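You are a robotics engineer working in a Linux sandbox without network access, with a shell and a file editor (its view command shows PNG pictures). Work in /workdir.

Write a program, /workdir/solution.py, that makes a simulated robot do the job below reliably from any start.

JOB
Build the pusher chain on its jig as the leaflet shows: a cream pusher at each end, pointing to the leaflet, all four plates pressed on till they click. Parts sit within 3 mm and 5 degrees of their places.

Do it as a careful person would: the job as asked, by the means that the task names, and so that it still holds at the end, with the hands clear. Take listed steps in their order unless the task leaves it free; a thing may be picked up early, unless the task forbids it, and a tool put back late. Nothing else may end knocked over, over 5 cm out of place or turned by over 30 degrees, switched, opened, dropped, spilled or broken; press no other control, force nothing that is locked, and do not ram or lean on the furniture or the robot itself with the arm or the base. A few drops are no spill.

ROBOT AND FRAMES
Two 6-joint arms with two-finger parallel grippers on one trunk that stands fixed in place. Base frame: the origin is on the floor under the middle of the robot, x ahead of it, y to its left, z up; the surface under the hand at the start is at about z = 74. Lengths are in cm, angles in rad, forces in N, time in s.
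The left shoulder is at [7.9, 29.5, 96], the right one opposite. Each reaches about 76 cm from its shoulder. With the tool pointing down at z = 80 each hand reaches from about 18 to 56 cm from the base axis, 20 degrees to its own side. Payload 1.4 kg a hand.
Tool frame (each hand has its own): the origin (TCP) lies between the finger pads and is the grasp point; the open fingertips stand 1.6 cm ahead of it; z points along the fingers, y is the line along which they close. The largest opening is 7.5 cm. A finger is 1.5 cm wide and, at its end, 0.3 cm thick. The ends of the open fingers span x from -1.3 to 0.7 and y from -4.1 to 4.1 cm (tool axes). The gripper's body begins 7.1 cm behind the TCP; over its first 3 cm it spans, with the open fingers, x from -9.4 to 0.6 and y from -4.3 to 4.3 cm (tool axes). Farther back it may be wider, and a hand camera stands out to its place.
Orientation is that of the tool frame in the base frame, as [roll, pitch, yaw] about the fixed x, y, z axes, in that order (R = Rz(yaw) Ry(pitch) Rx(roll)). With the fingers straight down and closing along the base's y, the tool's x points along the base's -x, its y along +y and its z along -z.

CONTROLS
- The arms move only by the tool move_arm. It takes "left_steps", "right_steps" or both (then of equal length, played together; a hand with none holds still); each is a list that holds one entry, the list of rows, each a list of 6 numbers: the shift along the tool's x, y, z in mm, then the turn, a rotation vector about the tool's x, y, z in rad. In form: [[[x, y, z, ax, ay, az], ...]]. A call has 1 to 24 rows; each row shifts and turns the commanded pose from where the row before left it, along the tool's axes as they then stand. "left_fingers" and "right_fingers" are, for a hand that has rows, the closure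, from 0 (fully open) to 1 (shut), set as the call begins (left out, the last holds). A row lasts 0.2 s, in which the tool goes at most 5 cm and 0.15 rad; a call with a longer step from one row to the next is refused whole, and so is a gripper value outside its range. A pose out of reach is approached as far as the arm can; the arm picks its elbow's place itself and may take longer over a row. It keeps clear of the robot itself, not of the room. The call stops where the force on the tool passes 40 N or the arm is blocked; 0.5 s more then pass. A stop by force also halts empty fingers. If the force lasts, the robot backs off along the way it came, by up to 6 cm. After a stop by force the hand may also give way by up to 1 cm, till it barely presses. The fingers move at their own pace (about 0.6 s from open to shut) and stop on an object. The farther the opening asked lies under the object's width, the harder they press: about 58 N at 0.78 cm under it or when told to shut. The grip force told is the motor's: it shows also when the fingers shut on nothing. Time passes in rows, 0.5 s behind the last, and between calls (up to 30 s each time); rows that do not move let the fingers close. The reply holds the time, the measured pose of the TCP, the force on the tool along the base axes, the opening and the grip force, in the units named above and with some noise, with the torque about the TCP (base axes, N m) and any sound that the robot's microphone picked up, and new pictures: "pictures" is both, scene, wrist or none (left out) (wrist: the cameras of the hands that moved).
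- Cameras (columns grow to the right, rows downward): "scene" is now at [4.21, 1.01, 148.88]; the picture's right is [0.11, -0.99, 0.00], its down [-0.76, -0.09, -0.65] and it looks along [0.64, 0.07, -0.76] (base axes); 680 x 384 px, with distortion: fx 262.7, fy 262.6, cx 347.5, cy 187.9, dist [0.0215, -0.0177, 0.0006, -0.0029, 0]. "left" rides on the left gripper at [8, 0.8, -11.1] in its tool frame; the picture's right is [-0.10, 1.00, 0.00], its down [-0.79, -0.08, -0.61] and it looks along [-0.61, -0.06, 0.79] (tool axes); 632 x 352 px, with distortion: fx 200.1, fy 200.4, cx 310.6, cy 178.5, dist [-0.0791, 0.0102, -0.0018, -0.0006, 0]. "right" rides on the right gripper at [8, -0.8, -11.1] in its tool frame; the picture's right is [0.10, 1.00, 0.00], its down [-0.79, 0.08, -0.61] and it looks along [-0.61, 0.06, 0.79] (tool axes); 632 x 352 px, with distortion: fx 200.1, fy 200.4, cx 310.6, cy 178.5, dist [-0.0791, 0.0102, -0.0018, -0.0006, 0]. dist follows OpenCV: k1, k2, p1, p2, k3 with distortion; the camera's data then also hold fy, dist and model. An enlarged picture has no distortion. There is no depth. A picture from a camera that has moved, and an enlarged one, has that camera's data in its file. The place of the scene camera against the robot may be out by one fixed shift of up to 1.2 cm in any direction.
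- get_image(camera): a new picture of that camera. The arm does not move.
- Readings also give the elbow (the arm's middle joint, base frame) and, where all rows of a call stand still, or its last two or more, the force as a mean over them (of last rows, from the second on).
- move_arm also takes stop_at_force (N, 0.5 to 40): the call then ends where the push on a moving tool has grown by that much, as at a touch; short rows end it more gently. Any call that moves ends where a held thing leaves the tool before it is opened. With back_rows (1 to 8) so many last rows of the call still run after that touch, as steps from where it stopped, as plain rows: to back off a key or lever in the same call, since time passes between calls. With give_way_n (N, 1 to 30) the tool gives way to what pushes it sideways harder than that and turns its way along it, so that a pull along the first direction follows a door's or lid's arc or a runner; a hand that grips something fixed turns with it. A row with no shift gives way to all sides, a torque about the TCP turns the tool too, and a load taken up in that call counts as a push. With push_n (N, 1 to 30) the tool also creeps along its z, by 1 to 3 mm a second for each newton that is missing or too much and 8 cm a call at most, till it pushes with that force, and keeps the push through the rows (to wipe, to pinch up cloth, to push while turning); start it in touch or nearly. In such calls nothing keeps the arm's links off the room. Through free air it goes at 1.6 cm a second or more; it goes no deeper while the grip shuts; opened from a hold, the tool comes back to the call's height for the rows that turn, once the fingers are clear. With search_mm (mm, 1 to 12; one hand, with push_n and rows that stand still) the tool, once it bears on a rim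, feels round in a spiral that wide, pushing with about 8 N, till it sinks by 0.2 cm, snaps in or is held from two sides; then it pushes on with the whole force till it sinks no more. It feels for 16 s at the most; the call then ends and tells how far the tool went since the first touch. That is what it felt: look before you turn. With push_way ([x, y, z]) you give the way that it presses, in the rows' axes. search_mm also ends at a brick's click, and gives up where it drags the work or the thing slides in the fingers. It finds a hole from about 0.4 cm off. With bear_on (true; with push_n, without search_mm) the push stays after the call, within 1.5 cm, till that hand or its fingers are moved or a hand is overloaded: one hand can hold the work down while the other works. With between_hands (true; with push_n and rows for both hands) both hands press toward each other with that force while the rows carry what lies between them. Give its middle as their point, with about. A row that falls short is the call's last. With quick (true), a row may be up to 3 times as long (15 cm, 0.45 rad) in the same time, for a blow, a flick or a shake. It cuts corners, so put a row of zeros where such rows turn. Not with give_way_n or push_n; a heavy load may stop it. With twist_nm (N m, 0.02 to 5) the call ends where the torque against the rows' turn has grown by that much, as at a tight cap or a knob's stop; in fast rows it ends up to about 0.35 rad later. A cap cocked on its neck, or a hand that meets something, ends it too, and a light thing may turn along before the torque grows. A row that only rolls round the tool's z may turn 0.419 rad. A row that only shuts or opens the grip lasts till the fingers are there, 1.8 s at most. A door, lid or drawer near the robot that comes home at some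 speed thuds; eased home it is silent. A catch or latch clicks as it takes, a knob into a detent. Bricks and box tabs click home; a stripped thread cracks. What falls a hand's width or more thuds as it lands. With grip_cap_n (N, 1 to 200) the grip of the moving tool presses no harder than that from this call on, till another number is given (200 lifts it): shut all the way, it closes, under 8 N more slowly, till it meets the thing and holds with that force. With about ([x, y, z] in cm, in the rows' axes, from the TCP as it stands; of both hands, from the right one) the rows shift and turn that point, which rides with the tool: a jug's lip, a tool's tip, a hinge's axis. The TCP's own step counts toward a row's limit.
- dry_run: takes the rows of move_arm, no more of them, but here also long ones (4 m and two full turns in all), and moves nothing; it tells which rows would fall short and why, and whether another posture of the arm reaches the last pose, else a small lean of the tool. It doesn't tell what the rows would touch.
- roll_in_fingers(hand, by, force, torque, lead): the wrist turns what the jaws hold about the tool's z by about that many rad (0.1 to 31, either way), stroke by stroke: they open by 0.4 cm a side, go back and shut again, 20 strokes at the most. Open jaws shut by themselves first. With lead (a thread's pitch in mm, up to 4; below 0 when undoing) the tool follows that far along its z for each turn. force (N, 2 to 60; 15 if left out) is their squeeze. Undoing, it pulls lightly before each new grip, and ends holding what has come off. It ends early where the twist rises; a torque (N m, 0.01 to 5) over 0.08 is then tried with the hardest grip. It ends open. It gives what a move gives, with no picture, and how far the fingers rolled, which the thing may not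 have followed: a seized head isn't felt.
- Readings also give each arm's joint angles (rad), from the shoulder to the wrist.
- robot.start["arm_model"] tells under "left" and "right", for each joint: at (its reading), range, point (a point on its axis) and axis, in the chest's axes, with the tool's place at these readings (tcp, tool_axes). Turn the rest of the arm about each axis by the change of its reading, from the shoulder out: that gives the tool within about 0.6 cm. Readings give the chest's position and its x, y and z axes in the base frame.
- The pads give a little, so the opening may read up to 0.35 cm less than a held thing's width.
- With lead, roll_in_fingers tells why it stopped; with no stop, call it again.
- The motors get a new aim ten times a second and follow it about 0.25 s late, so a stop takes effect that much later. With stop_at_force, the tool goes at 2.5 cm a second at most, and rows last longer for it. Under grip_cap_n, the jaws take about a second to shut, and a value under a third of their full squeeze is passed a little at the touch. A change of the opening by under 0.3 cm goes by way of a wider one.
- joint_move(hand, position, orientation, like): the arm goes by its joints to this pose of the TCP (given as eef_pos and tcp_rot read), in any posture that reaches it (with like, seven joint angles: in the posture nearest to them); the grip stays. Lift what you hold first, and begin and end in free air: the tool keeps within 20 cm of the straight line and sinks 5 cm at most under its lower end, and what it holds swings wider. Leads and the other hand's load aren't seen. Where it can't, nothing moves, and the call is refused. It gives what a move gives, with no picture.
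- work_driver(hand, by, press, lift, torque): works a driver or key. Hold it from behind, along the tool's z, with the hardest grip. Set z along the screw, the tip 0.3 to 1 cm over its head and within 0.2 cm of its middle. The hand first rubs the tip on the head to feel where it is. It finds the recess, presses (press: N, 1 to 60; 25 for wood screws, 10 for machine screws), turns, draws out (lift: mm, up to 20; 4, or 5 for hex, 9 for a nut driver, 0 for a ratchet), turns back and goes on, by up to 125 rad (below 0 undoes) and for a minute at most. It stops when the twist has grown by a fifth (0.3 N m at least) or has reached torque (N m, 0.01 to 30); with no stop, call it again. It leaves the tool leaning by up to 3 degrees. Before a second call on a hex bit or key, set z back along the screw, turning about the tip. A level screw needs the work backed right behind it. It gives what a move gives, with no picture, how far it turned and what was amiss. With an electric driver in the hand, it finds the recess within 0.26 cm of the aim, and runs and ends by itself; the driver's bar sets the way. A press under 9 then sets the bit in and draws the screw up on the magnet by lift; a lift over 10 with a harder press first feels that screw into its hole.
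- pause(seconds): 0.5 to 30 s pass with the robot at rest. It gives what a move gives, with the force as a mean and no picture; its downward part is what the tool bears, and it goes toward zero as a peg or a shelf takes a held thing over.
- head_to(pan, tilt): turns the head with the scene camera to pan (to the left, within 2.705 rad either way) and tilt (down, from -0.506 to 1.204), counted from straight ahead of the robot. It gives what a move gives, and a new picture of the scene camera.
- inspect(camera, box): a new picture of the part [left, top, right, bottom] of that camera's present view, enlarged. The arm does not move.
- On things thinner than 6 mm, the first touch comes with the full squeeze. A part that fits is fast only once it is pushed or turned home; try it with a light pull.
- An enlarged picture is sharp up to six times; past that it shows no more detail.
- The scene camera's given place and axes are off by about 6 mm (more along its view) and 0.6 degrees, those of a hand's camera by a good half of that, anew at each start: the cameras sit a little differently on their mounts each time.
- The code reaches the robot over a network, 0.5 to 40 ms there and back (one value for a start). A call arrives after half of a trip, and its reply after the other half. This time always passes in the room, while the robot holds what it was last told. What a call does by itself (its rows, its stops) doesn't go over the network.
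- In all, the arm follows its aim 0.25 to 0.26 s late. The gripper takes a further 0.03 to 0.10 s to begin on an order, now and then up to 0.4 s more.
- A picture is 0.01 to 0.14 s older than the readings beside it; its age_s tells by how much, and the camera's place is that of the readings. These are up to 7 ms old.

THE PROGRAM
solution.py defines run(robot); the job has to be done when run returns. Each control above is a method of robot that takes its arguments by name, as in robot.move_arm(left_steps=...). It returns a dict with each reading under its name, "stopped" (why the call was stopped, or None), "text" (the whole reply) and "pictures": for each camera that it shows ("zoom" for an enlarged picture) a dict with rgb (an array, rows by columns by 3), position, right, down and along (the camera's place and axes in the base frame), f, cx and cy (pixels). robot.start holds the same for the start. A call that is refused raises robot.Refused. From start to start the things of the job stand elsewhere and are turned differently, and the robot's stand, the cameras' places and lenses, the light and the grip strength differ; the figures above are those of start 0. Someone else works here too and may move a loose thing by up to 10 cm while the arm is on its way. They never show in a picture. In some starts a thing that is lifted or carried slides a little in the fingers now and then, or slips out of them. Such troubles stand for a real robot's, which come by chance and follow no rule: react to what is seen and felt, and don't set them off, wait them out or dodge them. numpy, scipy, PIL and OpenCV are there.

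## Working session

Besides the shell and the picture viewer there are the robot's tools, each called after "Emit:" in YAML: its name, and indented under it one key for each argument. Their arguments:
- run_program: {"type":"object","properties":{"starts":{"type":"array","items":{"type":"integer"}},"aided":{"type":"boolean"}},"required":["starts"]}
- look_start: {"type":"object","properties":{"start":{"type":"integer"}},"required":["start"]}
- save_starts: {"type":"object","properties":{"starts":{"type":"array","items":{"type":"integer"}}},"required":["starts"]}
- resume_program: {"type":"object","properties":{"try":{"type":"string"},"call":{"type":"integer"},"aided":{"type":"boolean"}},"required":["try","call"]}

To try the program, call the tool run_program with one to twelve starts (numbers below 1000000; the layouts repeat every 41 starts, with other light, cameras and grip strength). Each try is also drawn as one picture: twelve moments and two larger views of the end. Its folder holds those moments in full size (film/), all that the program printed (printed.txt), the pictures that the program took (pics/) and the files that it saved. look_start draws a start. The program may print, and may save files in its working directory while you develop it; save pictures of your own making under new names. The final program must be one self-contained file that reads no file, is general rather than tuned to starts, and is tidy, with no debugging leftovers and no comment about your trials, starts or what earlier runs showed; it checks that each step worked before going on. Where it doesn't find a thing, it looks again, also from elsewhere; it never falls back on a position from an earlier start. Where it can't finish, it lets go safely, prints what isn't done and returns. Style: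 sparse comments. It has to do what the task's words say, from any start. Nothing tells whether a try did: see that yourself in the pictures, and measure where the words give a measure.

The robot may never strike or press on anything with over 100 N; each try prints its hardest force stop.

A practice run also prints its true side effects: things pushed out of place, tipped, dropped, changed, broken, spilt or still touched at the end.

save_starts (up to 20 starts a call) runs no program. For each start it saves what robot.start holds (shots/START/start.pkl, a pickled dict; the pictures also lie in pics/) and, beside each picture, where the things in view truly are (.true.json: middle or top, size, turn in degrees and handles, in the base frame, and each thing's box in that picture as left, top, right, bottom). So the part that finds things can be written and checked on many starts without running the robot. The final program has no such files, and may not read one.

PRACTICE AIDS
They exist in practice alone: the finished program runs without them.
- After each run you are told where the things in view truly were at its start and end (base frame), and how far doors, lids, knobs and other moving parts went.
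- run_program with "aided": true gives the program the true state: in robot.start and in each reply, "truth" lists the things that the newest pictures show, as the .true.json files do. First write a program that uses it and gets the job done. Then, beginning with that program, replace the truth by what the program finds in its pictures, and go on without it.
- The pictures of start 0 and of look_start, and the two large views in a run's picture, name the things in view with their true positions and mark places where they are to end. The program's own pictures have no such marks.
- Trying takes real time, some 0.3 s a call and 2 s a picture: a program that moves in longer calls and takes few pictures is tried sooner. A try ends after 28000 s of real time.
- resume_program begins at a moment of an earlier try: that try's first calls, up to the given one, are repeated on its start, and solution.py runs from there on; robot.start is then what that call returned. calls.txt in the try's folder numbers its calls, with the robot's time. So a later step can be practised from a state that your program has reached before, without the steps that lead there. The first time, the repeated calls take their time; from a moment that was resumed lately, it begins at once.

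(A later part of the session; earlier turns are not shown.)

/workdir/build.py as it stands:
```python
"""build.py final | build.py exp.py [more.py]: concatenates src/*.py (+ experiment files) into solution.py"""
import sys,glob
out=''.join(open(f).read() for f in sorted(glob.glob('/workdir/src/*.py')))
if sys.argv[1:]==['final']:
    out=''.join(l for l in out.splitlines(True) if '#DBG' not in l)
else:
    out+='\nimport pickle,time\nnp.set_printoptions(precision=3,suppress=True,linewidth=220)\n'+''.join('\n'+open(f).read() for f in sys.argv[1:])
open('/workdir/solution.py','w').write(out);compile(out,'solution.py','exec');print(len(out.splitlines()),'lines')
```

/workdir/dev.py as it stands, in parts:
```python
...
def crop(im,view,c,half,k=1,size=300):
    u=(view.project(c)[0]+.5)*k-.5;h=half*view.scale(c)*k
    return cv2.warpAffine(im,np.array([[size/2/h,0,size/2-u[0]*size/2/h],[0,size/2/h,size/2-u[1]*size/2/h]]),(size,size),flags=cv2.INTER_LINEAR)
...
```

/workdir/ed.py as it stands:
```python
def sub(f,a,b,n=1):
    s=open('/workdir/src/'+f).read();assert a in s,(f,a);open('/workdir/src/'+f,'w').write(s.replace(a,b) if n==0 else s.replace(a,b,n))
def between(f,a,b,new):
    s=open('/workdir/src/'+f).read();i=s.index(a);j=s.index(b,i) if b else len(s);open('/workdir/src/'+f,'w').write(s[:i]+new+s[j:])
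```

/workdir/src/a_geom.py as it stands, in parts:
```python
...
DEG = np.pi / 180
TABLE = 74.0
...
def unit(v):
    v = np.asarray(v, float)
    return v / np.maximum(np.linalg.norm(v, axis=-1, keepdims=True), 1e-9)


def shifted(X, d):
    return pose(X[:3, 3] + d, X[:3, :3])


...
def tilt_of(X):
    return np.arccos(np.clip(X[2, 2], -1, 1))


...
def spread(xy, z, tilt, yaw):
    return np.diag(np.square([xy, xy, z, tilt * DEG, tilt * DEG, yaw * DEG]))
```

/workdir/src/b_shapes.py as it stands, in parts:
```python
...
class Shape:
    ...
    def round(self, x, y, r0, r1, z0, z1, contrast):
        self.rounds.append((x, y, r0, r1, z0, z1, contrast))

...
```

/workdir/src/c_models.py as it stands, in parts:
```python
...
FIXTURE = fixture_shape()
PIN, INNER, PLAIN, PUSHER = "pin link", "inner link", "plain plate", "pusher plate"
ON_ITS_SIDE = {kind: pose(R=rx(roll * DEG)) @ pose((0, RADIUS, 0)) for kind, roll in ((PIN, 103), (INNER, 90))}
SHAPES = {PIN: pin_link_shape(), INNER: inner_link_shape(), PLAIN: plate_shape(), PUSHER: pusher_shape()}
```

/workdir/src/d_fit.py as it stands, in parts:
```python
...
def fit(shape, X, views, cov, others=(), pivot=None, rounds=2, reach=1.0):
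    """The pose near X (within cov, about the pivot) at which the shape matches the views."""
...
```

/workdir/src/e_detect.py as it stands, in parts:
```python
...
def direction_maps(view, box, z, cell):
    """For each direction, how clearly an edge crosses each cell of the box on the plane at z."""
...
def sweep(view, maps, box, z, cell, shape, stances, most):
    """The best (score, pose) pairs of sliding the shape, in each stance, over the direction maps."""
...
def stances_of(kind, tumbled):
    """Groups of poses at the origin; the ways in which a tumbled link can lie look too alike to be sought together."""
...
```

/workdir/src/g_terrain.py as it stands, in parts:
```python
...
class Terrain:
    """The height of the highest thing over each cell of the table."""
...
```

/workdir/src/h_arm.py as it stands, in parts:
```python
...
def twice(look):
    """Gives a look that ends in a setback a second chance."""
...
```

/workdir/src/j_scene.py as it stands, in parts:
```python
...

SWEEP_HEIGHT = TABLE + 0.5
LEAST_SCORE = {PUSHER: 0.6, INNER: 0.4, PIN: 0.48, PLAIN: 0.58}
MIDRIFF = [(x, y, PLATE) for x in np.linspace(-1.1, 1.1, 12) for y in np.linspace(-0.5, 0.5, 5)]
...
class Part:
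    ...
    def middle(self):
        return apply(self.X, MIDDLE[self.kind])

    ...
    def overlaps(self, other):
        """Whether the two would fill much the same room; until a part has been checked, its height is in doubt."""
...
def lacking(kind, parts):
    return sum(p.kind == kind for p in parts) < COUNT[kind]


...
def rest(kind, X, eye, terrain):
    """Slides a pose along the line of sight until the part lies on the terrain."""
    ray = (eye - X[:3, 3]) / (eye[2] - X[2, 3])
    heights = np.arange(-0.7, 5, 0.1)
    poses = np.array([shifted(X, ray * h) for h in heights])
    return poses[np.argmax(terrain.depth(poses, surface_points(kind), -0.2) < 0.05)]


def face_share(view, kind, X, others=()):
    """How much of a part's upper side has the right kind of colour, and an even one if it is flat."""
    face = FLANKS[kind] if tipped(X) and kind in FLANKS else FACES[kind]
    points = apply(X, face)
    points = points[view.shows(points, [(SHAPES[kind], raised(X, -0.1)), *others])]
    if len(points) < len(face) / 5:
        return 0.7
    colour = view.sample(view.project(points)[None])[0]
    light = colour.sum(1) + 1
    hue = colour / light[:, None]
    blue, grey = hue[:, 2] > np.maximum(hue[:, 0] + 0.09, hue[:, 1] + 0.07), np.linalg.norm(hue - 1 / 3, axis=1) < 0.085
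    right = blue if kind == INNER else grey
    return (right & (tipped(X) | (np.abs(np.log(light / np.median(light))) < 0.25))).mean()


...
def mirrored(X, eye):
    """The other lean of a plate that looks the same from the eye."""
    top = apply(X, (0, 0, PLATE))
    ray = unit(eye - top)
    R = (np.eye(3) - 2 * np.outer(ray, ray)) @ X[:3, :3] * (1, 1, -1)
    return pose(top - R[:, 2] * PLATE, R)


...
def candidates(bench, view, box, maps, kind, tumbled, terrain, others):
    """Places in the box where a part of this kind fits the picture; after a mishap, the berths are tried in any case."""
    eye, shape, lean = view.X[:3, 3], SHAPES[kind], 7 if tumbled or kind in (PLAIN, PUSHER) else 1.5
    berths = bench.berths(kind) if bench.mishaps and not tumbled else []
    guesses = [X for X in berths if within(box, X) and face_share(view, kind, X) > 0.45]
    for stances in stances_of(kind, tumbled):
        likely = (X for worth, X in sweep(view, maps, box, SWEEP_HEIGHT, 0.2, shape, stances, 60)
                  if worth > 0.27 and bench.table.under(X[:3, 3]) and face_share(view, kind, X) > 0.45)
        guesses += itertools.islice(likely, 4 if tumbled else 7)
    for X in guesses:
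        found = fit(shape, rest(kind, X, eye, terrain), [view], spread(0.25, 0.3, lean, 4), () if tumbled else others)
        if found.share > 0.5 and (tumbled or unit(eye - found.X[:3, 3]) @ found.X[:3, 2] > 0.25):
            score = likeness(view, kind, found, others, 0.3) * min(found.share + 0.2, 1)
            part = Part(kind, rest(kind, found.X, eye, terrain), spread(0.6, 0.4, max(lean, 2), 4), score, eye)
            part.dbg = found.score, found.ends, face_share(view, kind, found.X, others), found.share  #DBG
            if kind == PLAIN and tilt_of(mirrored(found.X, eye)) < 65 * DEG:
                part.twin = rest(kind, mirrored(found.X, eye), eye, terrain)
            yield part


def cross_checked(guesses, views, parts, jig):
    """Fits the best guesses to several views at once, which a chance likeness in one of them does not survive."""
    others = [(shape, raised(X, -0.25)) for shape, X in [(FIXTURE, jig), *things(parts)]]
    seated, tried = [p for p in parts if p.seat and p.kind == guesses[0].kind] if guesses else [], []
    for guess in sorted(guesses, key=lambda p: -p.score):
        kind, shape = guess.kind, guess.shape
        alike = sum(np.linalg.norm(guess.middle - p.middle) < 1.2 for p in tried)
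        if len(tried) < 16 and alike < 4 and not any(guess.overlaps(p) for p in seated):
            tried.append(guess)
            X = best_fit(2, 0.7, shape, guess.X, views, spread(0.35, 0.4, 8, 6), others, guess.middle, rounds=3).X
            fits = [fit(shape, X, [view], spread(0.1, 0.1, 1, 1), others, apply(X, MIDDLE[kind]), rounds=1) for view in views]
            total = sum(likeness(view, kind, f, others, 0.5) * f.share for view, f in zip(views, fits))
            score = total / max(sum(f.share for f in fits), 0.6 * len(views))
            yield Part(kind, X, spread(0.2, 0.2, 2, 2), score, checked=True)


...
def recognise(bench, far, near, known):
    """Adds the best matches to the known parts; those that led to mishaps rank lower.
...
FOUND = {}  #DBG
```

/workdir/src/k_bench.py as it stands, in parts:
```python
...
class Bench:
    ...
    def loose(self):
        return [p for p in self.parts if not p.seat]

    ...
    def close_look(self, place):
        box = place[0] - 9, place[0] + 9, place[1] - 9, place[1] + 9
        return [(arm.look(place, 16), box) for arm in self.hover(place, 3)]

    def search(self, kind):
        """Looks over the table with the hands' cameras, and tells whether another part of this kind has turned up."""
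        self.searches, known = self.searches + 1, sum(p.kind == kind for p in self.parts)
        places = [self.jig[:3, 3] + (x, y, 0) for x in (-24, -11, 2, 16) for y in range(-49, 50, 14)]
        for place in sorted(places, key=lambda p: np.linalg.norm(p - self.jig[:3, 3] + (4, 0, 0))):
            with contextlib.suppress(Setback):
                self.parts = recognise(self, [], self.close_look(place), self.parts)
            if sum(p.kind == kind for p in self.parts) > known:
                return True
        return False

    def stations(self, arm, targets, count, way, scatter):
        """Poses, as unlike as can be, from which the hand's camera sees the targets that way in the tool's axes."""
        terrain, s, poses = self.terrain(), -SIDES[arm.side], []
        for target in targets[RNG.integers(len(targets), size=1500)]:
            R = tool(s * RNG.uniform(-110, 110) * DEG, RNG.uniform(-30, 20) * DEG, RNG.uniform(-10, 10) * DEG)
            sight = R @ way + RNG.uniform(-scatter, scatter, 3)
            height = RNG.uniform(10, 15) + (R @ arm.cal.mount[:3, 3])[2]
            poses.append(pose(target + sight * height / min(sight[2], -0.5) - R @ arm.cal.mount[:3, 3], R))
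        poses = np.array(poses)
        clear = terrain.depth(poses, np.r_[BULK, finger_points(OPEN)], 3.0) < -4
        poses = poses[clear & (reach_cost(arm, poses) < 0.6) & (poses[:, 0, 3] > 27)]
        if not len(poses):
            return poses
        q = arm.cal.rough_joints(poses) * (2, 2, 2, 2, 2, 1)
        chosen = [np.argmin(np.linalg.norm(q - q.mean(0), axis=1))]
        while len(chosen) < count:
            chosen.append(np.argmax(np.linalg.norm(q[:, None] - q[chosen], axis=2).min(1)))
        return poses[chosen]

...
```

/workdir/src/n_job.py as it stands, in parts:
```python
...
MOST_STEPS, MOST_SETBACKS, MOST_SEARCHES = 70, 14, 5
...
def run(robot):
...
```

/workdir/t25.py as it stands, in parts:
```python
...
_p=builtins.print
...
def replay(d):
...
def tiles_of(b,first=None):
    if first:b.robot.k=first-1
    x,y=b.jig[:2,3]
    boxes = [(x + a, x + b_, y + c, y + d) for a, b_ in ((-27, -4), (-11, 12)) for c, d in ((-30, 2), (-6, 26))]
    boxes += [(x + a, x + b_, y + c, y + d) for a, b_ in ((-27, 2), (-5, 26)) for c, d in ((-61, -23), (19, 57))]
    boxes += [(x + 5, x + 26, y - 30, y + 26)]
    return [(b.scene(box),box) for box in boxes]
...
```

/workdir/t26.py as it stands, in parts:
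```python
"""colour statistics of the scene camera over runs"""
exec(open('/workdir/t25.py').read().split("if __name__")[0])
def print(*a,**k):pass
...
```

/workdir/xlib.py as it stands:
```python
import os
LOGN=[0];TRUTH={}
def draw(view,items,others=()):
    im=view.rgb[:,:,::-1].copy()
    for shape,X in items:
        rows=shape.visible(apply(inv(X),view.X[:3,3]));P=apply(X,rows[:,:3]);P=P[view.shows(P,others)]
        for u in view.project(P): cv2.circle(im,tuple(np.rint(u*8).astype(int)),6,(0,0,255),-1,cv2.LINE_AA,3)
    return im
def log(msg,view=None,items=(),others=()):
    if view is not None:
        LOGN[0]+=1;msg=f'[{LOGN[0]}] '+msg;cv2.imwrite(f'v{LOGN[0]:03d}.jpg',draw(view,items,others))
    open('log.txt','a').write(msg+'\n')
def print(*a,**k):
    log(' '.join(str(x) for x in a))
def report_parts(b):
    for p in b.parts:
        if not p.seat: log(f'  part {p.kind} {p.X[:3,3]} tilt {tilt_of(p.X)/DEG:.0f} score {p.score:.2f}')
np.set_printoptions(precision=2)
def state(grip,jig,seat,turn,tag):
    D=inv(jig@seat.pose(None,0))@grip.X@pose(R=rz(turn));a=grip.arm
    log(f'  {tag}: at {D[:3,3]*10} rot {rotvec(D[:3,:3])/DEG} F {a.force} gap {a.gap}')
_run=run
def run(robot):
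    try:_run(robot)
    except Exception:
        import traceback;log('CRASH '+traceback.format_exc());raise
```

```bash
cd /workdir && ls runs/029_start263/pics | grep png | wc -l; cat t25.py; cut -c1-160 runs/029_start263/calls.txt | tail -5; head -40 runs/029_start263/log.txt | cut -c1-200
```

```text
309
"""replay of the scene survey from a run's saved pictures: t25.py run start firstTile"""
exec(open('/workdir/dev.py').read())
import json,builtins
from PIL import Image
_p=builtins.print
def pic(d,n,k='zoom'):
    p=json.load(open(f'{d}/pics/{n:03d}_{k}.json'));p['rgb']=np.array(Image.open(f'{d}/pics/{n:03d}_{k}.png').convert('RGB'));return p
def replay(d):
    b=Bench.__new__(Bench);b.parts=[];b.mishaps=[];b.rise=0;b.arms=[];b.white=1.0
    n=min(int(os.path.basename(f).split('_')[0]) for f in glob.glob(d+'/pics/*_scene.png') if '000_' not in f)
    class R:
        k=n
        def head_to(s,**k):return {'pictures':{'scene':pic(d,n,'scene')}}
        def get_image(s,**k):return s.head_to()
        def inspect(s,**k):
            s.k+=1
            return {'pictures':{'zoom':pic(d,s.k)}}
    b.robot=R();b.find_jig();return b
def tiles_of(b,first=None):
    if first:b.robot.k=first-1
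    x,y=b.jig[:2,3]
    boxes = [(x + a, x + b_, y + c, y + d) for a, b_ in ((-27, -4), (-11, 12)) for c, d in ((-30, 2), (-6, 26))]
    boxes += [(x + a, x + b_, y + c, y + d) for a, b_ in ((-27, 2), (-5, 26)) for c, d in ((-61, -23), (19, 57))]
    boxes += [(x + 5, x + 26, y - 30, y + 26)]
    return [(b.scene(box),box) for box in boxes]
def log(*a,**k):pass
if __name__=='__main__':
    d=f'runs/{sys.argv[1]}_start{sys.argv[2]}';b=replay(d);_p(b.jig[:3,3],b.rise)
    tiles=tiles_of(b,int(sys.argv[3]) if len(sys.argv)>3 else None)
    keep=dict(COUNT);COUNT.update({k:0 for k in COUNT if k!=PUSHER})
    parts=recognise(b,tiles[:2],[],[])
    ims=[]
    for p in sorted(FOUND[PUSHER],key=lambda p:-p.score)[:6]:
        _p(p.X[:3,3],f'tilt {tilt_of(p.X)/DEG:.0f} score {p.score:.2f}',np.array(p.dbg))
        v=tiles[int(p.X[1,3]>b.jig[1,3]-2)][0];ims.append(crop(draw(v,[(p.shape,p.X)],3),v,p.middle,6,3,450))
    cv2.imwrite('/tmp/m.png',np.vstack([np.hstack((ims+[ims[0]*0]*6)[i:i+3]) for i in (0,3)]))
980 1711.1 s inspect
981 1711.1 s inspect
982 1711.2 s inspect
983 1711.2 s inspect
984 1711.3 s inspect
white [1. 1. 1.]
   pusher plate [0.91 0.9 ] next 0.47
   inner link [0.9  0.87 0.85 0.78] next 0
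   pin link [0.85 0.83 0.7  0.69] next 0.33
   plain plate [0.99] next 0.54

  part pusher plate [24.88  8.4  75.61] tilt 1 score 0.91
  part pusher plate [24.94 -2.65 75.63] tilt 24 score 0.90
  part inner link [ 33.13 -17.31  74.08] tilt 1 score 0.90
  part inner link [ 49.   -20.49  74.  ] tilt 1 score 0.87
  part inner link [ 33.58 -23.19  74.07] tilt 2 score 0.85
  part inner link [ 45.68 -28.28  74.02] tilt 1 score 0.78
  part pin link [20.09 26.51 73.98] tilt 0 score 0.85
  part pin link [28.56 28.29 74.06] tilt 1 score 0.83
  part pin link [35.86 47.91 74.05] tilt 0 score 0.70
  part pin link [37.52 40.21 74.04] tilt 1 score 0.69
  part plain plate [43.2   1.04 75.36] tilt 8 score 0.99
learn left 0.83 127 [ 0.45  0.23 -0.   -0.   -0.   -0.  ] 2.037050889820656
learn left 0.87 134 [-0.03 -0.    0.04 -0.   -0.   -0.  ] 0.7328469055984174
learn left 0.87 123 [ 0.02  0.01 -0.02 -0.   -0.    0.  ] 0.4556895242659631
learn left 0.9 540 [ 2.26  0.19  0.21 -0.01 -0.02  0.02] 1.2863294233975489
learn left 0.7 370 [ 0.22 -0.15  0.22 -0.01  0.   -0.  ] 1.17877712047052
learn left 0.89 495 [-0.19 -0.03 -0.26 -0.01  0.    0.  ] 1.984036631056761
learn left 0.65 364 [-0.21  0.04 -0.02 -0.   -0.01  0.  ] 3.5939968849414288
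learn left 0.96 354 [ 0.03 -0.17  0.19 -0.    0.   -0.  ] 2.3328472142542127
learn left 0.85 443 [ 0.01 -0.06  0.01  0.    0.    0.  ] 2.6633116911576558
learn left 0.88 559 [ 0.08  0.   -0.01  0.   -0.   -0.  ] 0.8156162855331233
learn left 0.87 487 [-0.07  0.03  0.02 -0.   -0.01 -0.  ] 3.187948447286949
white left [1.04 1.01 0.95]
learn right 0.85 127 [ 0.3   0.24  0.08 -0.   -0.    0.  ] 2.304728709098239
learn right 0.89 134 [-0.03  0.01  0.03  0.   -0.    0.  ] 0.6917797904894701
learn right 0.88 123 [ 0.01  0.   -0.    0.   -0.    0.  ] 0.1767752527323221
learn right 0.82 364 [ 2.12  0.58 -0.28 -0.02 -0.02  0.  ] 4.178425538560222
learn right 0.68 176 [ 0.23  0.07 -0.1  -0.    0.01 -0.  ] 3.6183989248050965
learn right 0.68 225 [-0.11 -0.09  0.05  0.   -0.   -0.  ] 1.2820498152839455
learn right 0.81 342 [-0.09 -0.01 -0.14  0.01 -0.   -0.  ] 2.2486604317252383
learn right 0.81 508 [-0.02 -0.02 -0.17 -0.01  0.   -0.  ] 2.58771225895316
learn right 0.86 543 [ 0.03 -0.05  0.1  -0.   -0.   -0.  ] 1.775756931625097
learn right 0.92 489 [ 0.06  0.02 -0.02  0.   -0.   -0.  ] 0.4559602064018722
learn right 0.92 495 [-0.07 -0.03 -0.15 -0.   -0.    0.  ] 2.439724449220899
```

View /workdir/runs/029_start263/film.png

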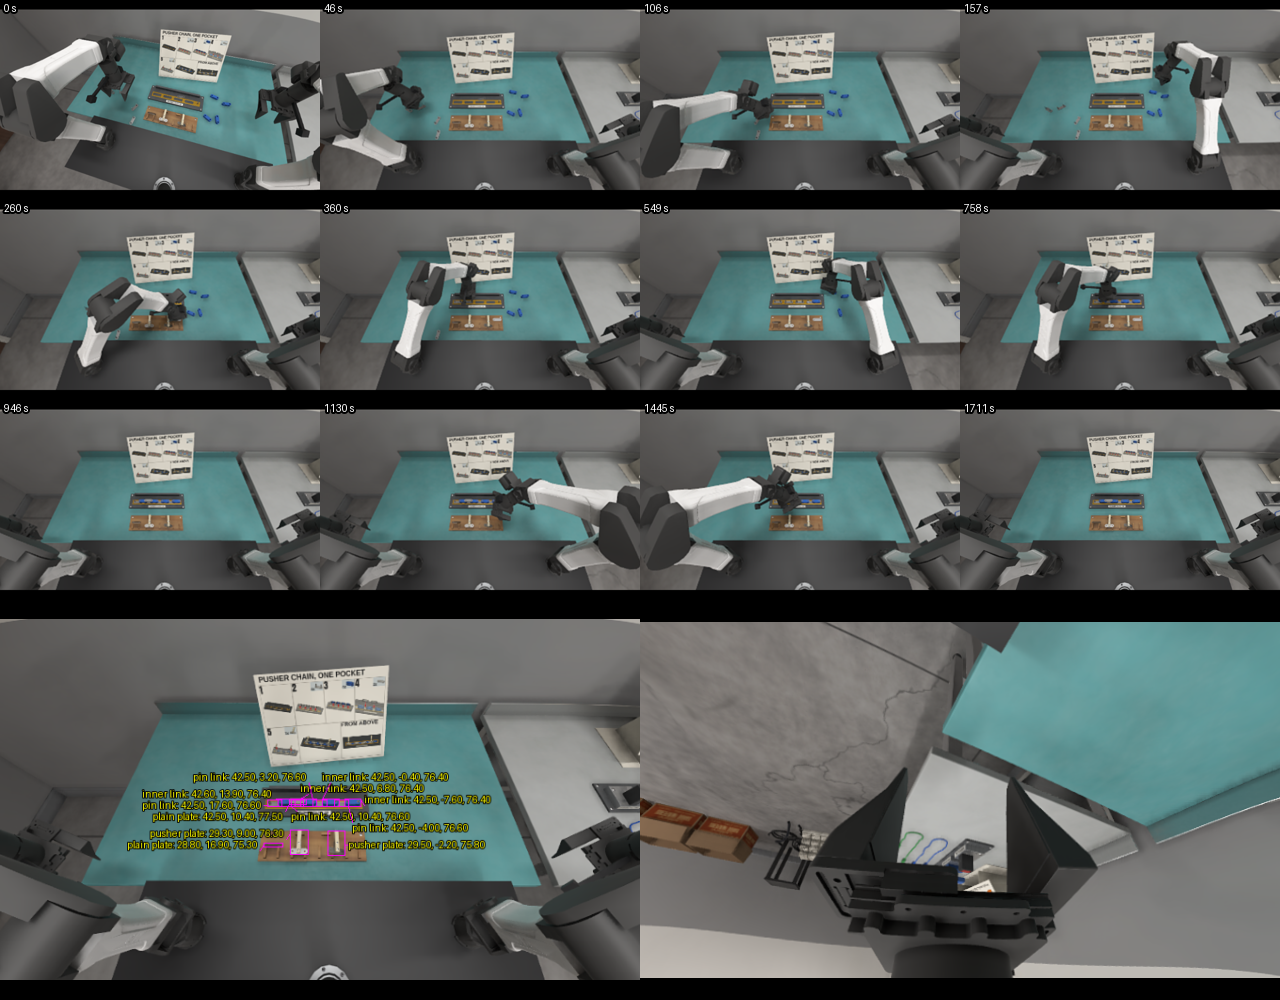

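```bash
cd /workdir && cat > /tmp/a.py <<'E'
import sys
sys.argv=['x']
__name__='m'
exec(open('/workdir/t25.py').read())
d='runs/029_start263';b=replay(d);_p(b.jig[:3,3],b.rise,b.robot.k)
tiles=tiles_of(b,b.robot.k+2)
v=tiles[1][0]
_p(v.size)
P=np.array([28.8,16.9,75.3])-np.array([42.5,0,0])+np.array([b.jig[0,3],0,0])
ims=[crop(draw(v,[],3),v,P+(0,-1,0),7,3,900)]
cv2.imwrite('/tmp/m.png',ims[0])
E
python /tmp/a.py; ls runs/029_start263/pics | head -24
```

```text
white [0.995 1.004 1.001]
[40.822  6.075 74.   ] 0.1866158103858453 7
[680 385]
000_left.json
000_left.png
000_right.json
000_right.png
000_scene.json
000_scene.png
006_scene.json
006_scene.png
007_zoom.json
007_zoom.png
008_scene.json
008_scene.png
009_zoom.json
009_zoom.png
010_zoom.json
010_zoom.png
011_zoom.json
011_zoom.png
012_zoom.json
012_zoom.png
013_zoom.json
013_zoom.png
014_zoom.json
014_zoom.png
```

View /tmp/m.png

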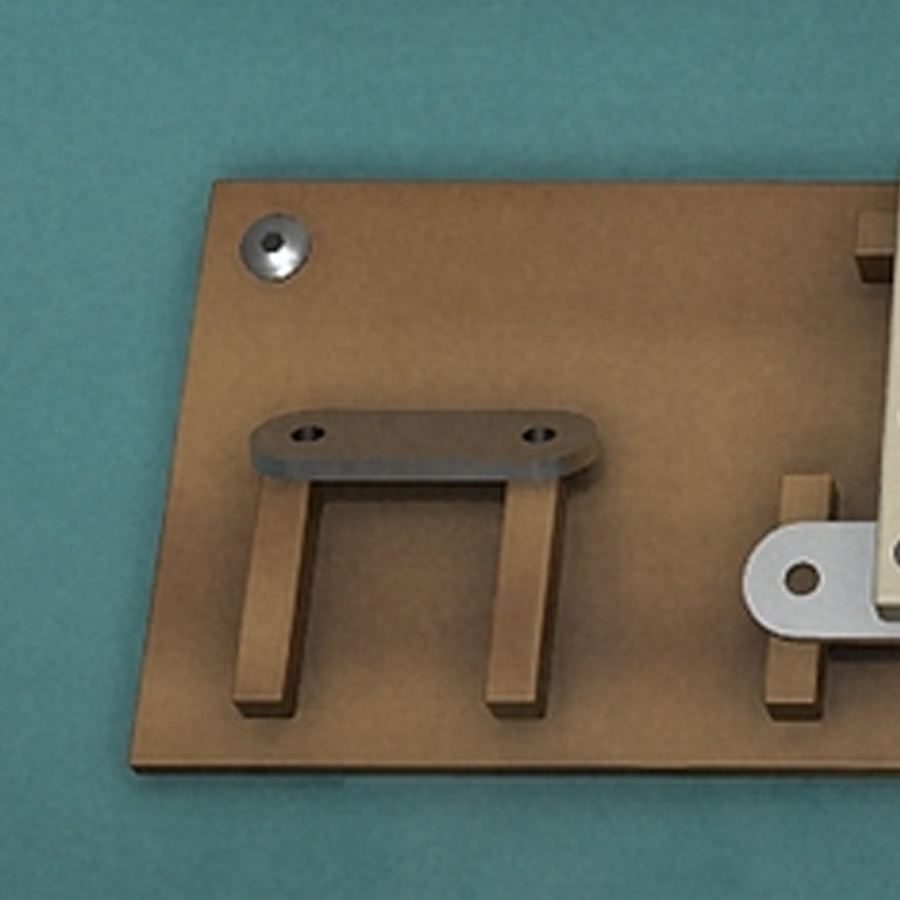

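```bash
cd /workdir && cat t19.py; cat > /tmp/a.py <<'E'
import sys
sys.argv=['x']
__name__='m'
exec(open('/workdir/t25.py').read())
d='runs/029_start263';b=replay(d);_p(b.jig[:3,3],b.rise,b.robot.k)
tiles=tiles_of(b,b.robot.k+2)
v,box=tiles[1]
maps=direction_maps(v,box,SWEEP_HEIGHT,0.2)
terrain=Terrain(b.ground.heights)
others=[(FIXTURE,b.jig)]
for worth,X in sweep(v,maps,box,SWEEP_HEIGHT,0.2,SHAPES[PLAIN],stances_of(PLAIN,False)[0],60)[:25]:
    f=fit(SHAPES[PLAIN], rest(PLAIN, X, v.X[:3,3], terrain), [v], spread(0.25, 0.3, 7, 4), others)
    _p(X[:3,3],f'worth {worth:.2f} tilt {tilt_of(X)/DEG:.0f} face {face_share(v,PLAIN,X):.2f} | fit {f.score:.2f} ends {f.ends:.2f} tilt {tilt_of(f.X)/DEG:.0f} face {face_share(v,PLAIN,f.X,others):.2f} share {f.share:.2f}')
E
python /tmp/a.py
```

```text
"""benchmark of link recognition after drops: t19.py part(0|1) [all]"""
exec(open('/workdir/t17.py').read().split("if __name__")[0])
OFF={'pin link':[0,0,1.4],'inner link':[0,0,.9]}
fs=[];OFF[PLAIN]=[0,0,.15];OFF[PUSHER]=[0,2.8,.65];KINDS=(PLAIN,PUSHER) if 'plates' in sys.argv else (PIN,INNER)
for f in sorted(glob.glob('/workdir/runs/02[2-9]_start*/drop*.pkl')):
    idx=f+'.idx'
    if not os.path.exists(idx):
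        d=pickle.load(open(f,'rb'));pickle.dump((d['kind'],[t for t in d['truth'] if t['name']==d['kind']]),open(idx,'wb'))
    kind,ts=pickle.load(open(idx,'rb'))
    if kind in KINDS and ('plates' in sys.argv or any(9<t['tilt']<171 for t in ts)!=('level' in sys.argv)):fs.append(f)
only=[a for a in sys.argv[2:] if '_' in a]
if only:fs=[f for f in fs if any(a in f for a in only)]
for f in fs[int(sys.argv[1])::2] if sys.argv[1]!='a' else fs:
    d,b,tiles=load(f);kind=d['kind'];t0=time.time()
    known=b.parts+[Part(k,X,None) for k,X in d['parts'] if k!=kind and not any(distance(X,p.X)<.01 for p in b.parts)]
    keep=dict(COUNT);COUNT.update({k:0 for k in COUNT if k!=kind});COUNT[INNER]=4 if kind==INNER or True else 0
    COUNT[INNER]=4;known2=known+([] if kind==INNER else [Part(INNER,pose((0,0,0)))]*4)
    parts=recognise(b,[t for t in tiles if not t[0].hand],[t for t in tiles if t[0].hand],known2);COUNT.update(keep)
    ts=[t for t in d['truth'] if t['name']==kind];out=[]
    fold=lambda a:min(a,180-a) if kind in(INNER,PLAIN) else a
    def err(p,t):return np.linalg.norm((apply(p.X,OFF[kind])-t['centre']+(np.r_[d['jig'][:2,3],0]*0))[:2]-DJ),abs(fold(tilt_of(p.X)/DEG)-fold(t['tilt']))
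    mine=[p for p in parts if p.kind==kind]
    ds=[min((apply(p.X,OFF[kind])[:2]-t['centre'][:2] for t in ts),key=np.linalg.norm) for p in mine];ds=[x for x in ds if np.linalg.norm(x)<2];DJ=np.median(ds,0) if ds else np.zeros(2)
    good=lambda p,t:err(p,t)[0]<1.3 and err(p,t)[1]<14
    for t in ts:
        hit=[p for p in mine if good(p,t)];best=max([p.score for p in FOUND[kind] if good(p,t)],default=0)
        if 9<t['tilt']<171 or not hit:out.append(f"{'ok' if hit else 'MISS'}(tilt {t['tilt']} {best:.2f})")
    out+=[f'FALSE({p.score:.2f} tilt {tilt_of(p.X)/DEG:.0f} off {min(err(p,t)[0] for t in ts):.1f})' for p in mine if not any(good(p,t) for t in ts)]
    ghost=max([p.score for p in FOUND[kind] if min(err(p,t)[0] for t in ts)>2.5 and not any(p.overlaps(q) for q in parts) and (p.checked or not echoes(kind,p.X,p.eye,parts))],default=0)
    _p(f[14:-4],kind[:3],len(tiles),f'{time.time()-t0:.0f}s',*out,f'ghost {ghost:.2f}',flush=True)
white [0.995 1.004 1.001]
[40.822  6.075 74.   ] 0.1866158103858453 7
[25.422  8.475 74.5  ] worth 0.87 tilt 38 face 0.75 | fit 0.89 ends 0.97 tilt 29 face 0.80 share 1.00
[20.022 26.475 74.5  ] worth 0.78 tilt 22 face 1.00 | fit 0.81 ends 0.75 tilt 23 face 1.00 share 1.00
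[28.422 28.075 74.5  ] worth 0.75 tilt 18 face 1.00 | fit 0.73 ends 0.64 tilt 14 face 1.00 share 1.00
[25.222  7.475 74.5  ] worth 0.73 tilt 35 face 0.87 | fit 0.61 ends 0.39 tilt 47 face 0.85 share 0.92
[27.222 16.475 74.5  ] worth 0.73 tilt 38 face 0.23 | fit 0.67 ends 0.42 tilt 35 face 0.37 share 0.97
[29.622  8.475 74.5  ] worth 0.68 tilt 38 face 1.00 | fit 0.62 ends 0.33 tilt 39 face 1.00 share 0.81
[27.422  8.475 74.5  ] worth 0.66 tilt 38 face 0.92 | fit 0.58 ends 0.36 tilt 41 face 0.90 share 1.00
[23.222  8.475 74.5  ] worth 0.66 tilt 35 face 0.00 | fit 0.62 ends 0.26 tilt 38 face 0.00 share 1.00
[26.422  8.475 74.5  ] worth 0.64 tilt 35 face 0.83 | fit 0.48 ends 0.32 tilt 30 face 0.75 share 1.00
[21.822  3.075 74.5  ] worth 0.59 tilt 50 face 0.28 | fit 0.78 ends 0.28 tilt 68 face 0.70 share 0.78
[21.822  7.075 74.5  ] worth 0.59 tilt 50 face 0.20 | fit 0.78 ends 0.13 tilt 68 face 0.70 share 0.79
[21.822  5.875 74.5  ] worth 0.59 tilt 50 face 0.23 | fit 0.78 ends 0.15 tilt 68 face 0.70 share 0.79
[21.822  4.275 74.5  ] worth 0.58 tilt 50 face 0.37 | fit 0.79 ends 0.17 tilt 68 face 0.70 share 0.80
[21.822  8.275 74.5  ] worth 0.58 tilt 50 face 0.20 | fit 0.79 ends 0.12 tilt 68 face 0.70 share 0.79
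[22.022 17.675 74.5  ] worth 0.58 tilt 50 face 0.07 | fit 0.95 ends 1.00 tilt 74 face 0.70 share 0.77
[21.822  9.675 74.5  ] worth 0.58 tilt 50 face 0.20 | fit 0.80 ends 0.12 tilt 68 face 0.70 share 0.79
[22.022 12.275 74.5  ] worth 0.57 tilt 50 face 0.20 | fit 0.78 ends 0.12 tilt 67 face 0.70 share 0.79
[29.022  7.475 74.5  ] worth 0.57 tilt 50 face 0.02 | fit 0.89 ends 1.00 tilt 82 face 0.70 share 0.92
[36.022  5.075 74.5  ] worth 0.57 tilt 50 face 0.02 | fit 0.99 ends 1.00 tilt 65 face 0.70 share 0.80
[36.022  3.475 74.5  ] worth 0.56 tilt 50 face 0.03 | fit 0.99 ends 1.00 tilt 65 face 0.70 share 0.80
[36.022 18.075 74.5  ] worth 0.56 tilt 50 face 0.00 | fit 1.00 ends 1.00 tilt 65 face 0.70 share 0.81
[22.022 16.475 74.5  ] worth 0.56 tilt 50 face 0.12 | fit 0.98 ends 1.00 tilt 74 face 0.70 share 0.77
[36.022  9.075 74.5  ] worth 0.56 tilt 50 face 0.00 | fit 0.64 ends 0.10 tilt 39 face 0.67 share 0.64
[36.022 19.075 74.5  ] worth 0.56 tilt 50 face 0.00 | fit 1.00 ends 1.00 tilt 65 face 0.70 share 0.78
[22.022 15.475 74.5  ] worth 0.56 tilt 50 face 0.20 | fit 0.99 ends 1.00 tilt 74 face 0.70 share 0.78
```

```bash
cd /workdir && cp -r src bak/src_c12a && grep -n "searches\|MOST_SEARCHES\|^import\|^from" src/*.py && cat > /tmp/e.py <<'E'
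from ed import *
sub('j_scene.py','''    blue, grey = hue[:, 2] > np.maximum(hue[:, 0] + 0.09, hue[:, 1] + 0.07), np.linalg.norm(hue - 1 / 3, axis=1) < 0.085
    right = blue if kind == INNER else grey
''','''    sight = unit(X[:3, 3] - view.X[:3, 3])
    mirrors_table = kind == PLAIN and sight[2] - 2 * (sight @ X[:3, 2]) * X[2, 2] < 0.15
    grey = np.linalg.norm(hue - 1 / 3, axis=1) < (0.13 if mirrors_table else 0.085)
    right = hue[:, 2] > np.maximum(hue[:, 0] + 0.09, hue[:, 1] + 0.07) if kind == INNER else grey
''')
sub('j_scene.py','''            yield Part(kind, X, spread(0.2, 0.2, 2, 2), score, checked=True)
''','''            if kind in ON_ITS_SIDE or tilt_of(X) < STEEPEST:
                yield Part(kind, X, spread(0.2, 0.2, 2, 2), score, checked=True)
''')
sub('j_scene.py','SWEEP_HEIGHT = TABLE + 0.5\n','SWEEP_HEIGHT, STEEPEST = TABLE + 0.5, 62 * DEG\n')
sub('j_scene.py','tilt_of(mirrored(found.X, eye)) < 65 * DEG','tilt_of(mirrored(found.X, eye)) < STEEPEST')
E
PYTHONPATH=. python /tmp/e.py && python /tmp/a.py | head -12; grep -n "def best_fit" -A16 src/d_fit.py
```

```text
src/a_geom.py:2:import contextlib
src/a_geom.py:3:import copy
src/a_geom.py:4:import functools
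src/a_geom.py:5:import itertools
src/a_geom.py:7:import cv2
src/a_geom.py:8:import numpy as np
src/a_geom.py:9:from scipy.spatial import ConvexHull
src/a_geom.py:10:from scipy.spatial.transform import Rotation
src/k_bench.py:13:        self.robot, self.parts, self.mishaps, self.rise, self.searches = robot, [], [], 0.0, 0
src/k_bench.py:125:        self.searches, known = self.searches + 1, sum(p.kind == kind for p in self.parts)
src/n_job.py:5:MOST_STEPS, MOST_SETBACKS, MOST_SEARCHES = 70, 14, 5
src/n_job.py:26:    if lacking(kind, bench.parts) and bench.searches < MOST_SEARCHES and bench.search(kind):
white [0.995 1.004 1.001]
[40.822  6.075 74.   ] 0.1866158103858453 7
[25.422  8.475 74.5  ] worth 0.87 tilt 38 face 0.75 | fit 0.89 ends 0.97 tilt 29 face 0.80 share 1.00
[20.022 26.475 74.5  ] worth 0.78 tilt 22 face 1.00 | fit 0.81 ends 0.75 tilt 23 face 1.00 share 1.00
[28.422 28.075 74.5  ] worth 0.75 tilt 18 face 1.00 | fit 0.73 ends 0.64 tilt 14 face 1.00 share 1.00
[25.222  7.475 74.5  ] worth 0.73 tilt 35 face 0.87 | fit 0.61 ends 0.39 tilt 47 face 0.85 share 0.92
[27.222 16.475 74.5  ] worth 0.73 tilt 38 face 1.00 | fit 0.67 ends 0.42 tilt 35 face 1.00 share 0.97
[29.622  8.475 74.5  ] worth 0.68 tilt 38 face 1.00 | fit 0.62 ends 0.33 tilt 39 face 1.00 share 0.81
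[27.422  8.475 74.5  ] worth 0.66 tilt 38 face 0.92 | fit 0.58 ends 0.36 tilt 41 face 0.90 share 1.00
[23.222  8.475 74.5  ] worth 0.66 tilt 35 face 0.00 | fit 0.62 ends 0.26 tilt 38 face 0.00 share 1.00
[26.422  8.475 74.5  ] worth 0.64 tilt 35 face 0.83 | fit 0.48 ends 0.32 tilt 30 face 0.75 share 1.00
[21.822  3.075 74.5  ] worth 0.59 tilt 50 face 0.68 | fit 0.78 ends 0.28 tilt 68 face 0.70 share 0.78
160:def best_fit(tries, good, *args, worth=lambda found: found.score, **options):
161-    """The best of several fits, which seek near and far by turns, or the first good one."""
162-    best = fit(*args, **options, reach=0.3)
163-    for reach in itertools.islice(itertools.cycle((1.0, 0.6, 1.3)), tries):
164-        if worth(best) < good:
165-            best = max(best, fit(*args, **options, reach=reach), key=worth)
166-    return best
```

```bash
cd /workdir && cat > /tmp/e.py <<'E'
from ed import *
sub('a_geom.py','import contextlib\n','import collections\nimport contextlib\n')
sub('k_bench.py','self.mishaps, self.rise, self.searches = robot, [], [], 0.0, 0','self.mishaps, self.rise, self.visits = robot, [], [], 0.0, collections.Counter()')
between('k_bench.py','    def search(self, kind):','    def stations(','''    def search(self, kind):
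        """Looks over the table with the hands' cameras, and tells whether another part of this kind has turned up.

        Until the next part is seated, each search goes on where the last one left off, and no place is seen more than twice.
        """
        known, seated = sum(p.kind == kind for p in self.parts), len(self.parts) - len(self.loose())
        spots = [(seated, x, y) for x in (-24, -11, 2, 16) for y in range(-49, 50, 14)]
        for spot in sorted(spots, key=lambda s: (self.visits[s], np.hypot(s[1] + 6, s[2]))):
            if self.visits[spot] < 2:
                self.visits[spot] += 1
                with contextlib.suppress(Setback):
                    self.parts = recognise(self, [], self.close_look(shifted(self.jig, (*spot[1:], 0))[:3, 3]), self.parts)
                if sum(p.kind == kind for p in self.parts) > known:
                    return True
        return False

''')
sub('n_job.py','MOST_STEPS, MOST_SETBACKS, MOST_SEARCHES = 70, 14, 5','MOST_STEPS, MOST_SETBACKS = 70, 16')
sub('n_job.py','lacking(kind, bench.parts) and bench.searches < MOST_SEARCHES and bench.search(kind)','lacking(kind, bench.parts) and bench.search(kind)')
E
PYTHONPATH=. python /tmp/e.py && sed -n 118,145p src/k_bench.py && grep -n "def shifted" -A4 src/a_geom.py
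cat > t26.py <<'E'
"""initial survey replay for plain plates on saved runs: t26.py part run..."""
import sys
args=sys.argv[1:];sys.argv=['x']
__name__='m'
exec(open('/workdir/t25.py').read())
print=lambda *a,**k:None
ds=[d for r in args[1:] for d in sorted(glob.glob(f'runs/{r}_start*'))]
for d in ds[int(args[0])::2]:
    b=replay(d)
    tiles=tiles_of(b,b.robot.k+2)
    parts=recognise(b,tiles,[],[])
    pl=[p for p in parts if p.kind==PLAIN]
    nxt=max([p for p in FOUND[PLAIN] if not any(p.overlaps(q) for q in parts)],key=lambda p:p.score,default=None)
    _p(d[5:],int(d.split('start')[1])%41,*[f'{p.middle[:2].round(0)} t{tilt_of(p.X)/DEG:.0f} {p.score:.2f} |' for p in pl],'next',nxt and f'{nxt.score:.2f} {nxt.middle[:2].round(0)} t{tilt_of(nxt.X)/DEG:.0f}',flush=True)
E
(python t26.py 0 027 028 029 > /tmp/o0.txt 2>&1 &) ; timeout 570 python t26.py 1 027 028 029 > /tmp/o1.txt 2>&1; cat /tmp/o0.txt /tmp/o1.txt
```

```text
    def close_look(self, place):
        box = place[0] - 9, place[0] + 9, place[1] - 9, place[1] + 9
        return [(arm.look(place, 16), box) for arm in self.hover(place, 3)]

    def search(self, kind):
        """Looks over the table with the hands' cameras, and tells whether another part of this kind has turned up.

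        Until the next part is seated, each search goes on where the last one left off, and no place is seen more than twice.
        """
        known, seated = sum(p.kind == kind for p in self.parts), len(self.parts) - len(self.loose())
        spots = [(seated, x, y) for x in (-24, -11, 2, 16) for y in range(-49, 50, 14)]
        for spot in sorted(spots, key=lambda s: (self.visits[s], np.hypot(s[1] + 6, s[2]))):
            if self.visits[spot] < 2:
                self.visits[spot] += 1
                with contextlib.suppress(Setback):
                    self.parts = recognise(self, [], self.close_look(shifted(self.jig, (*spot[1:], 0))[:3, 3]), self.parts)
                if sum(p.kind == kind for p in self.parts) > known:
                    return True
        return False

    def stations(self, arm, targets, count, way, scatter):
        """Poses, as unlike as can be, from which the hand's camera sees the targets that way in the tool's axes."""
        terrain, s, poses = self.terrain(), -SIDES[arm.side], []
        for target in targets[RNG.integers(len(targets), size=1500)]:
            R = tool(s * RNG.uniform(-110, 110) * DEG, RNG.uniform(-30, 20) * DEG, RNG.uniform(-10, 10) * DEG)
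            sight = R @ way + RNG.uniform(-scatter, scatter, 3)
            height = RNG.uniform(10, 15) + (R @ arm.cal.mount[:3, 3])[2]
63:def shifted(X, d):
64-    return pose(X[:3, 3] + d, X[:3, :3])
65-
66-
67-def raised(X, height):
027_start129 6 [ 50. -18.] t13 0.98 | [47.  8.] t1 0.98 | next 0.53 [53. -0.] t40
027_start179 15 [ 46. -17.] t9 0.99 | [40. 13.] t56 0.82 | next 0.56 [49. -3.] t17
027_start181 17 [46.  2.] t13 0.90 | [30. 17.] t33 0.70 | next 0.34 [40.  2.] t53
027_start185 21 [ 40. -13.] t8 0.95 | [33. 22.] t8 0.92 | next 0.57 [44.  4.] t16
027_start187 23 [49. 10.] t0 0.99 | [29. -9.] t21 0.99 | next 0.34 [43. 20.] t37
027_start189 25 [34. -7.] t1 1.00 | [38. 28.] t2 0.96 | next 0.57 [43.  5.] t16
028_start208 3 [32. 19.] t1 1.00 | [ 53. -10.] t9 0.94 | next 0.56 [50.  0.] t15
028_start214 9 [26. 19.] t2 1.00 | [47. -5.] t11 0.95 | next 0.56 [45. 10.] t16
028_start217 12 [30. -0.] t11 0.97 | [54. 18.] t6 0.95 | next 0.55 [49.  7.] t15
028_start219 14 [36.  8.] t14 0.95 | [ 38. -22.] t30 0.91 | next 0.57 [39. -4.] t19
028_start232 27 [36. 11.] t1 1.00 | [ 43. -21.] t5 0.98 | next 0.62 [38. -7.] t52
028_start234 29 [51. -6.] t0 0.96 | [40. 13.] t12 0.91 | next 0.44 [62. 22.] t21
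029_start246 0 [ 46. -11.] t10 0.95 | [32.  7.] t36 0.89 | next 0.59 [50.  0.] t14
029_start248 2 [39. 22.] t2 0.99 | [52. -5.] t1 0.97 | next 0.56 [49.  6.] t16
029_start251 5 [44. 18.] t2 0.97 | [ 44. -11.] t13 0.96 | next 0.41 [59. 25.] t34
029_start254 8 [ 32. -15.] t1 1.00 | [32. 18.] t14 0.91 | next 0.57 [49.  5.] t15
029_start263 17 [43.  1.] t8 0.99 | [27. 16.] t35 0.67 | next 0.57 [38.  4.] t19
029_start271 25 [39. 29.] t2 0.96 | [35. -6.] t8 0.93 | next 0.52 [44.  6.] t17
027_start133 10 [48. 13.] t54 0.98 | [45. -9.] t10 0.98 | next 0.58 [49.  7.] t16
027_start180 16 [ 36. -12.] t26 0.91 | [29. 19.] t31 0.89 | next 0.58 [44.  2.] t16
027_start184 20 [40. -8.] t4 0.93 | [32. 24.] t31 0.86 | next 0.56 [46.  9.] t16
027_start186 22 [ 21. -22.] t1 0.99 | [43.  3.] t2 0.97 | next 0.49 [ 38. -11.] t48
027_start188 24 [54. 14.] t1 0.99 | [44. -6.] t13 0.97 | next 0.56 [49.  2.] t3
027_start190 26 [49. -1.] t1 0.98 | [ 34. -12.] t22 0.74 | next 0.58 [45. -6.] t16
028_start212 7 [ 26. -18.] t2 0.95 | [42.  4.] t55 0.85 | next 0.55 [39. -3.] t20
028_start216 11 [47. -5.] t32 0.91 | [41. 28.] t21 0.85 | next 0.58 [53.  7.] t41
028_start218 13 [ 46. -16.] t21 0.98 | [42.  7.] t3 0.97 | next 0.53 [47. 21.] t37
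028_start224 19 [47. -8.] t1 0.98 | [39. 24.] t1 0.88 | next 0.59 [45.  4.] t15
028_start233 28 [ 36. -18.] t1 1.00 | [41. -1.] t32 0.80 | next 0.63 [42. -9.] t34
028_start235 30 [45. 12.] t2 0.98 | [ 23. -16.] t31 0.92 | next 0.52 [41.  1.] t4
029_start247 1 [ 32. -19.] t2 0.99 | [30. 14.] t46 0.87 | next 0.57 [45.  6.] t16
029_start250 4 [ 34. -17.] t18 0.94 | [25. 12.] t26 0.92 | next 0.57 [44. -7.] t16
029_start252 6 [48.  9.] t1 0.99 | [ 51. -18.] t14 0.98 | next 0.54 [55.  0.] t14
029_start256 10 [48. 12.] t53 0.99 | [ 44. -10.] t10 0.97 | next 0.55 [ 65. -16.] t33
029_start264 18 [54.  6.] t1 0.99 | [ 52. -16.] t6 0.94 | next 0.57 [49. -4.] t16
029_start273 27 [37. 10.] t3 1.00 | [ 43. -22.] t15 0.73 | next 0.53 [39. -9.] t38
```

```bash
cd /workdir && cat > /tmp/e.py <<'E'
from ed import *
sub('k_bench.py','self.close_look(shifted(self.jig, (*spot[1:], 0))[:3, 3])','self.close_look(self.jig[:3, 3] + (*spot[1:], 0))')
sub('k_bench.py','Until the next part is seated, each search goes on where the last one left off, and no place is seen more than twice.','Until the next part is seated, a search goes on where the last one left off, and no spot gets more than two looks.')
E
PYTHONPATH=. python /tmp/e.py && python build.py final && python lint.py; python build.py xlib.py
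```

```text
2121 lines
long []
prints ['print("Setback:", setback)', 'print("Not done: " + ", ".join(missing) if missing else "The chain is built, and']
2182 lines
```

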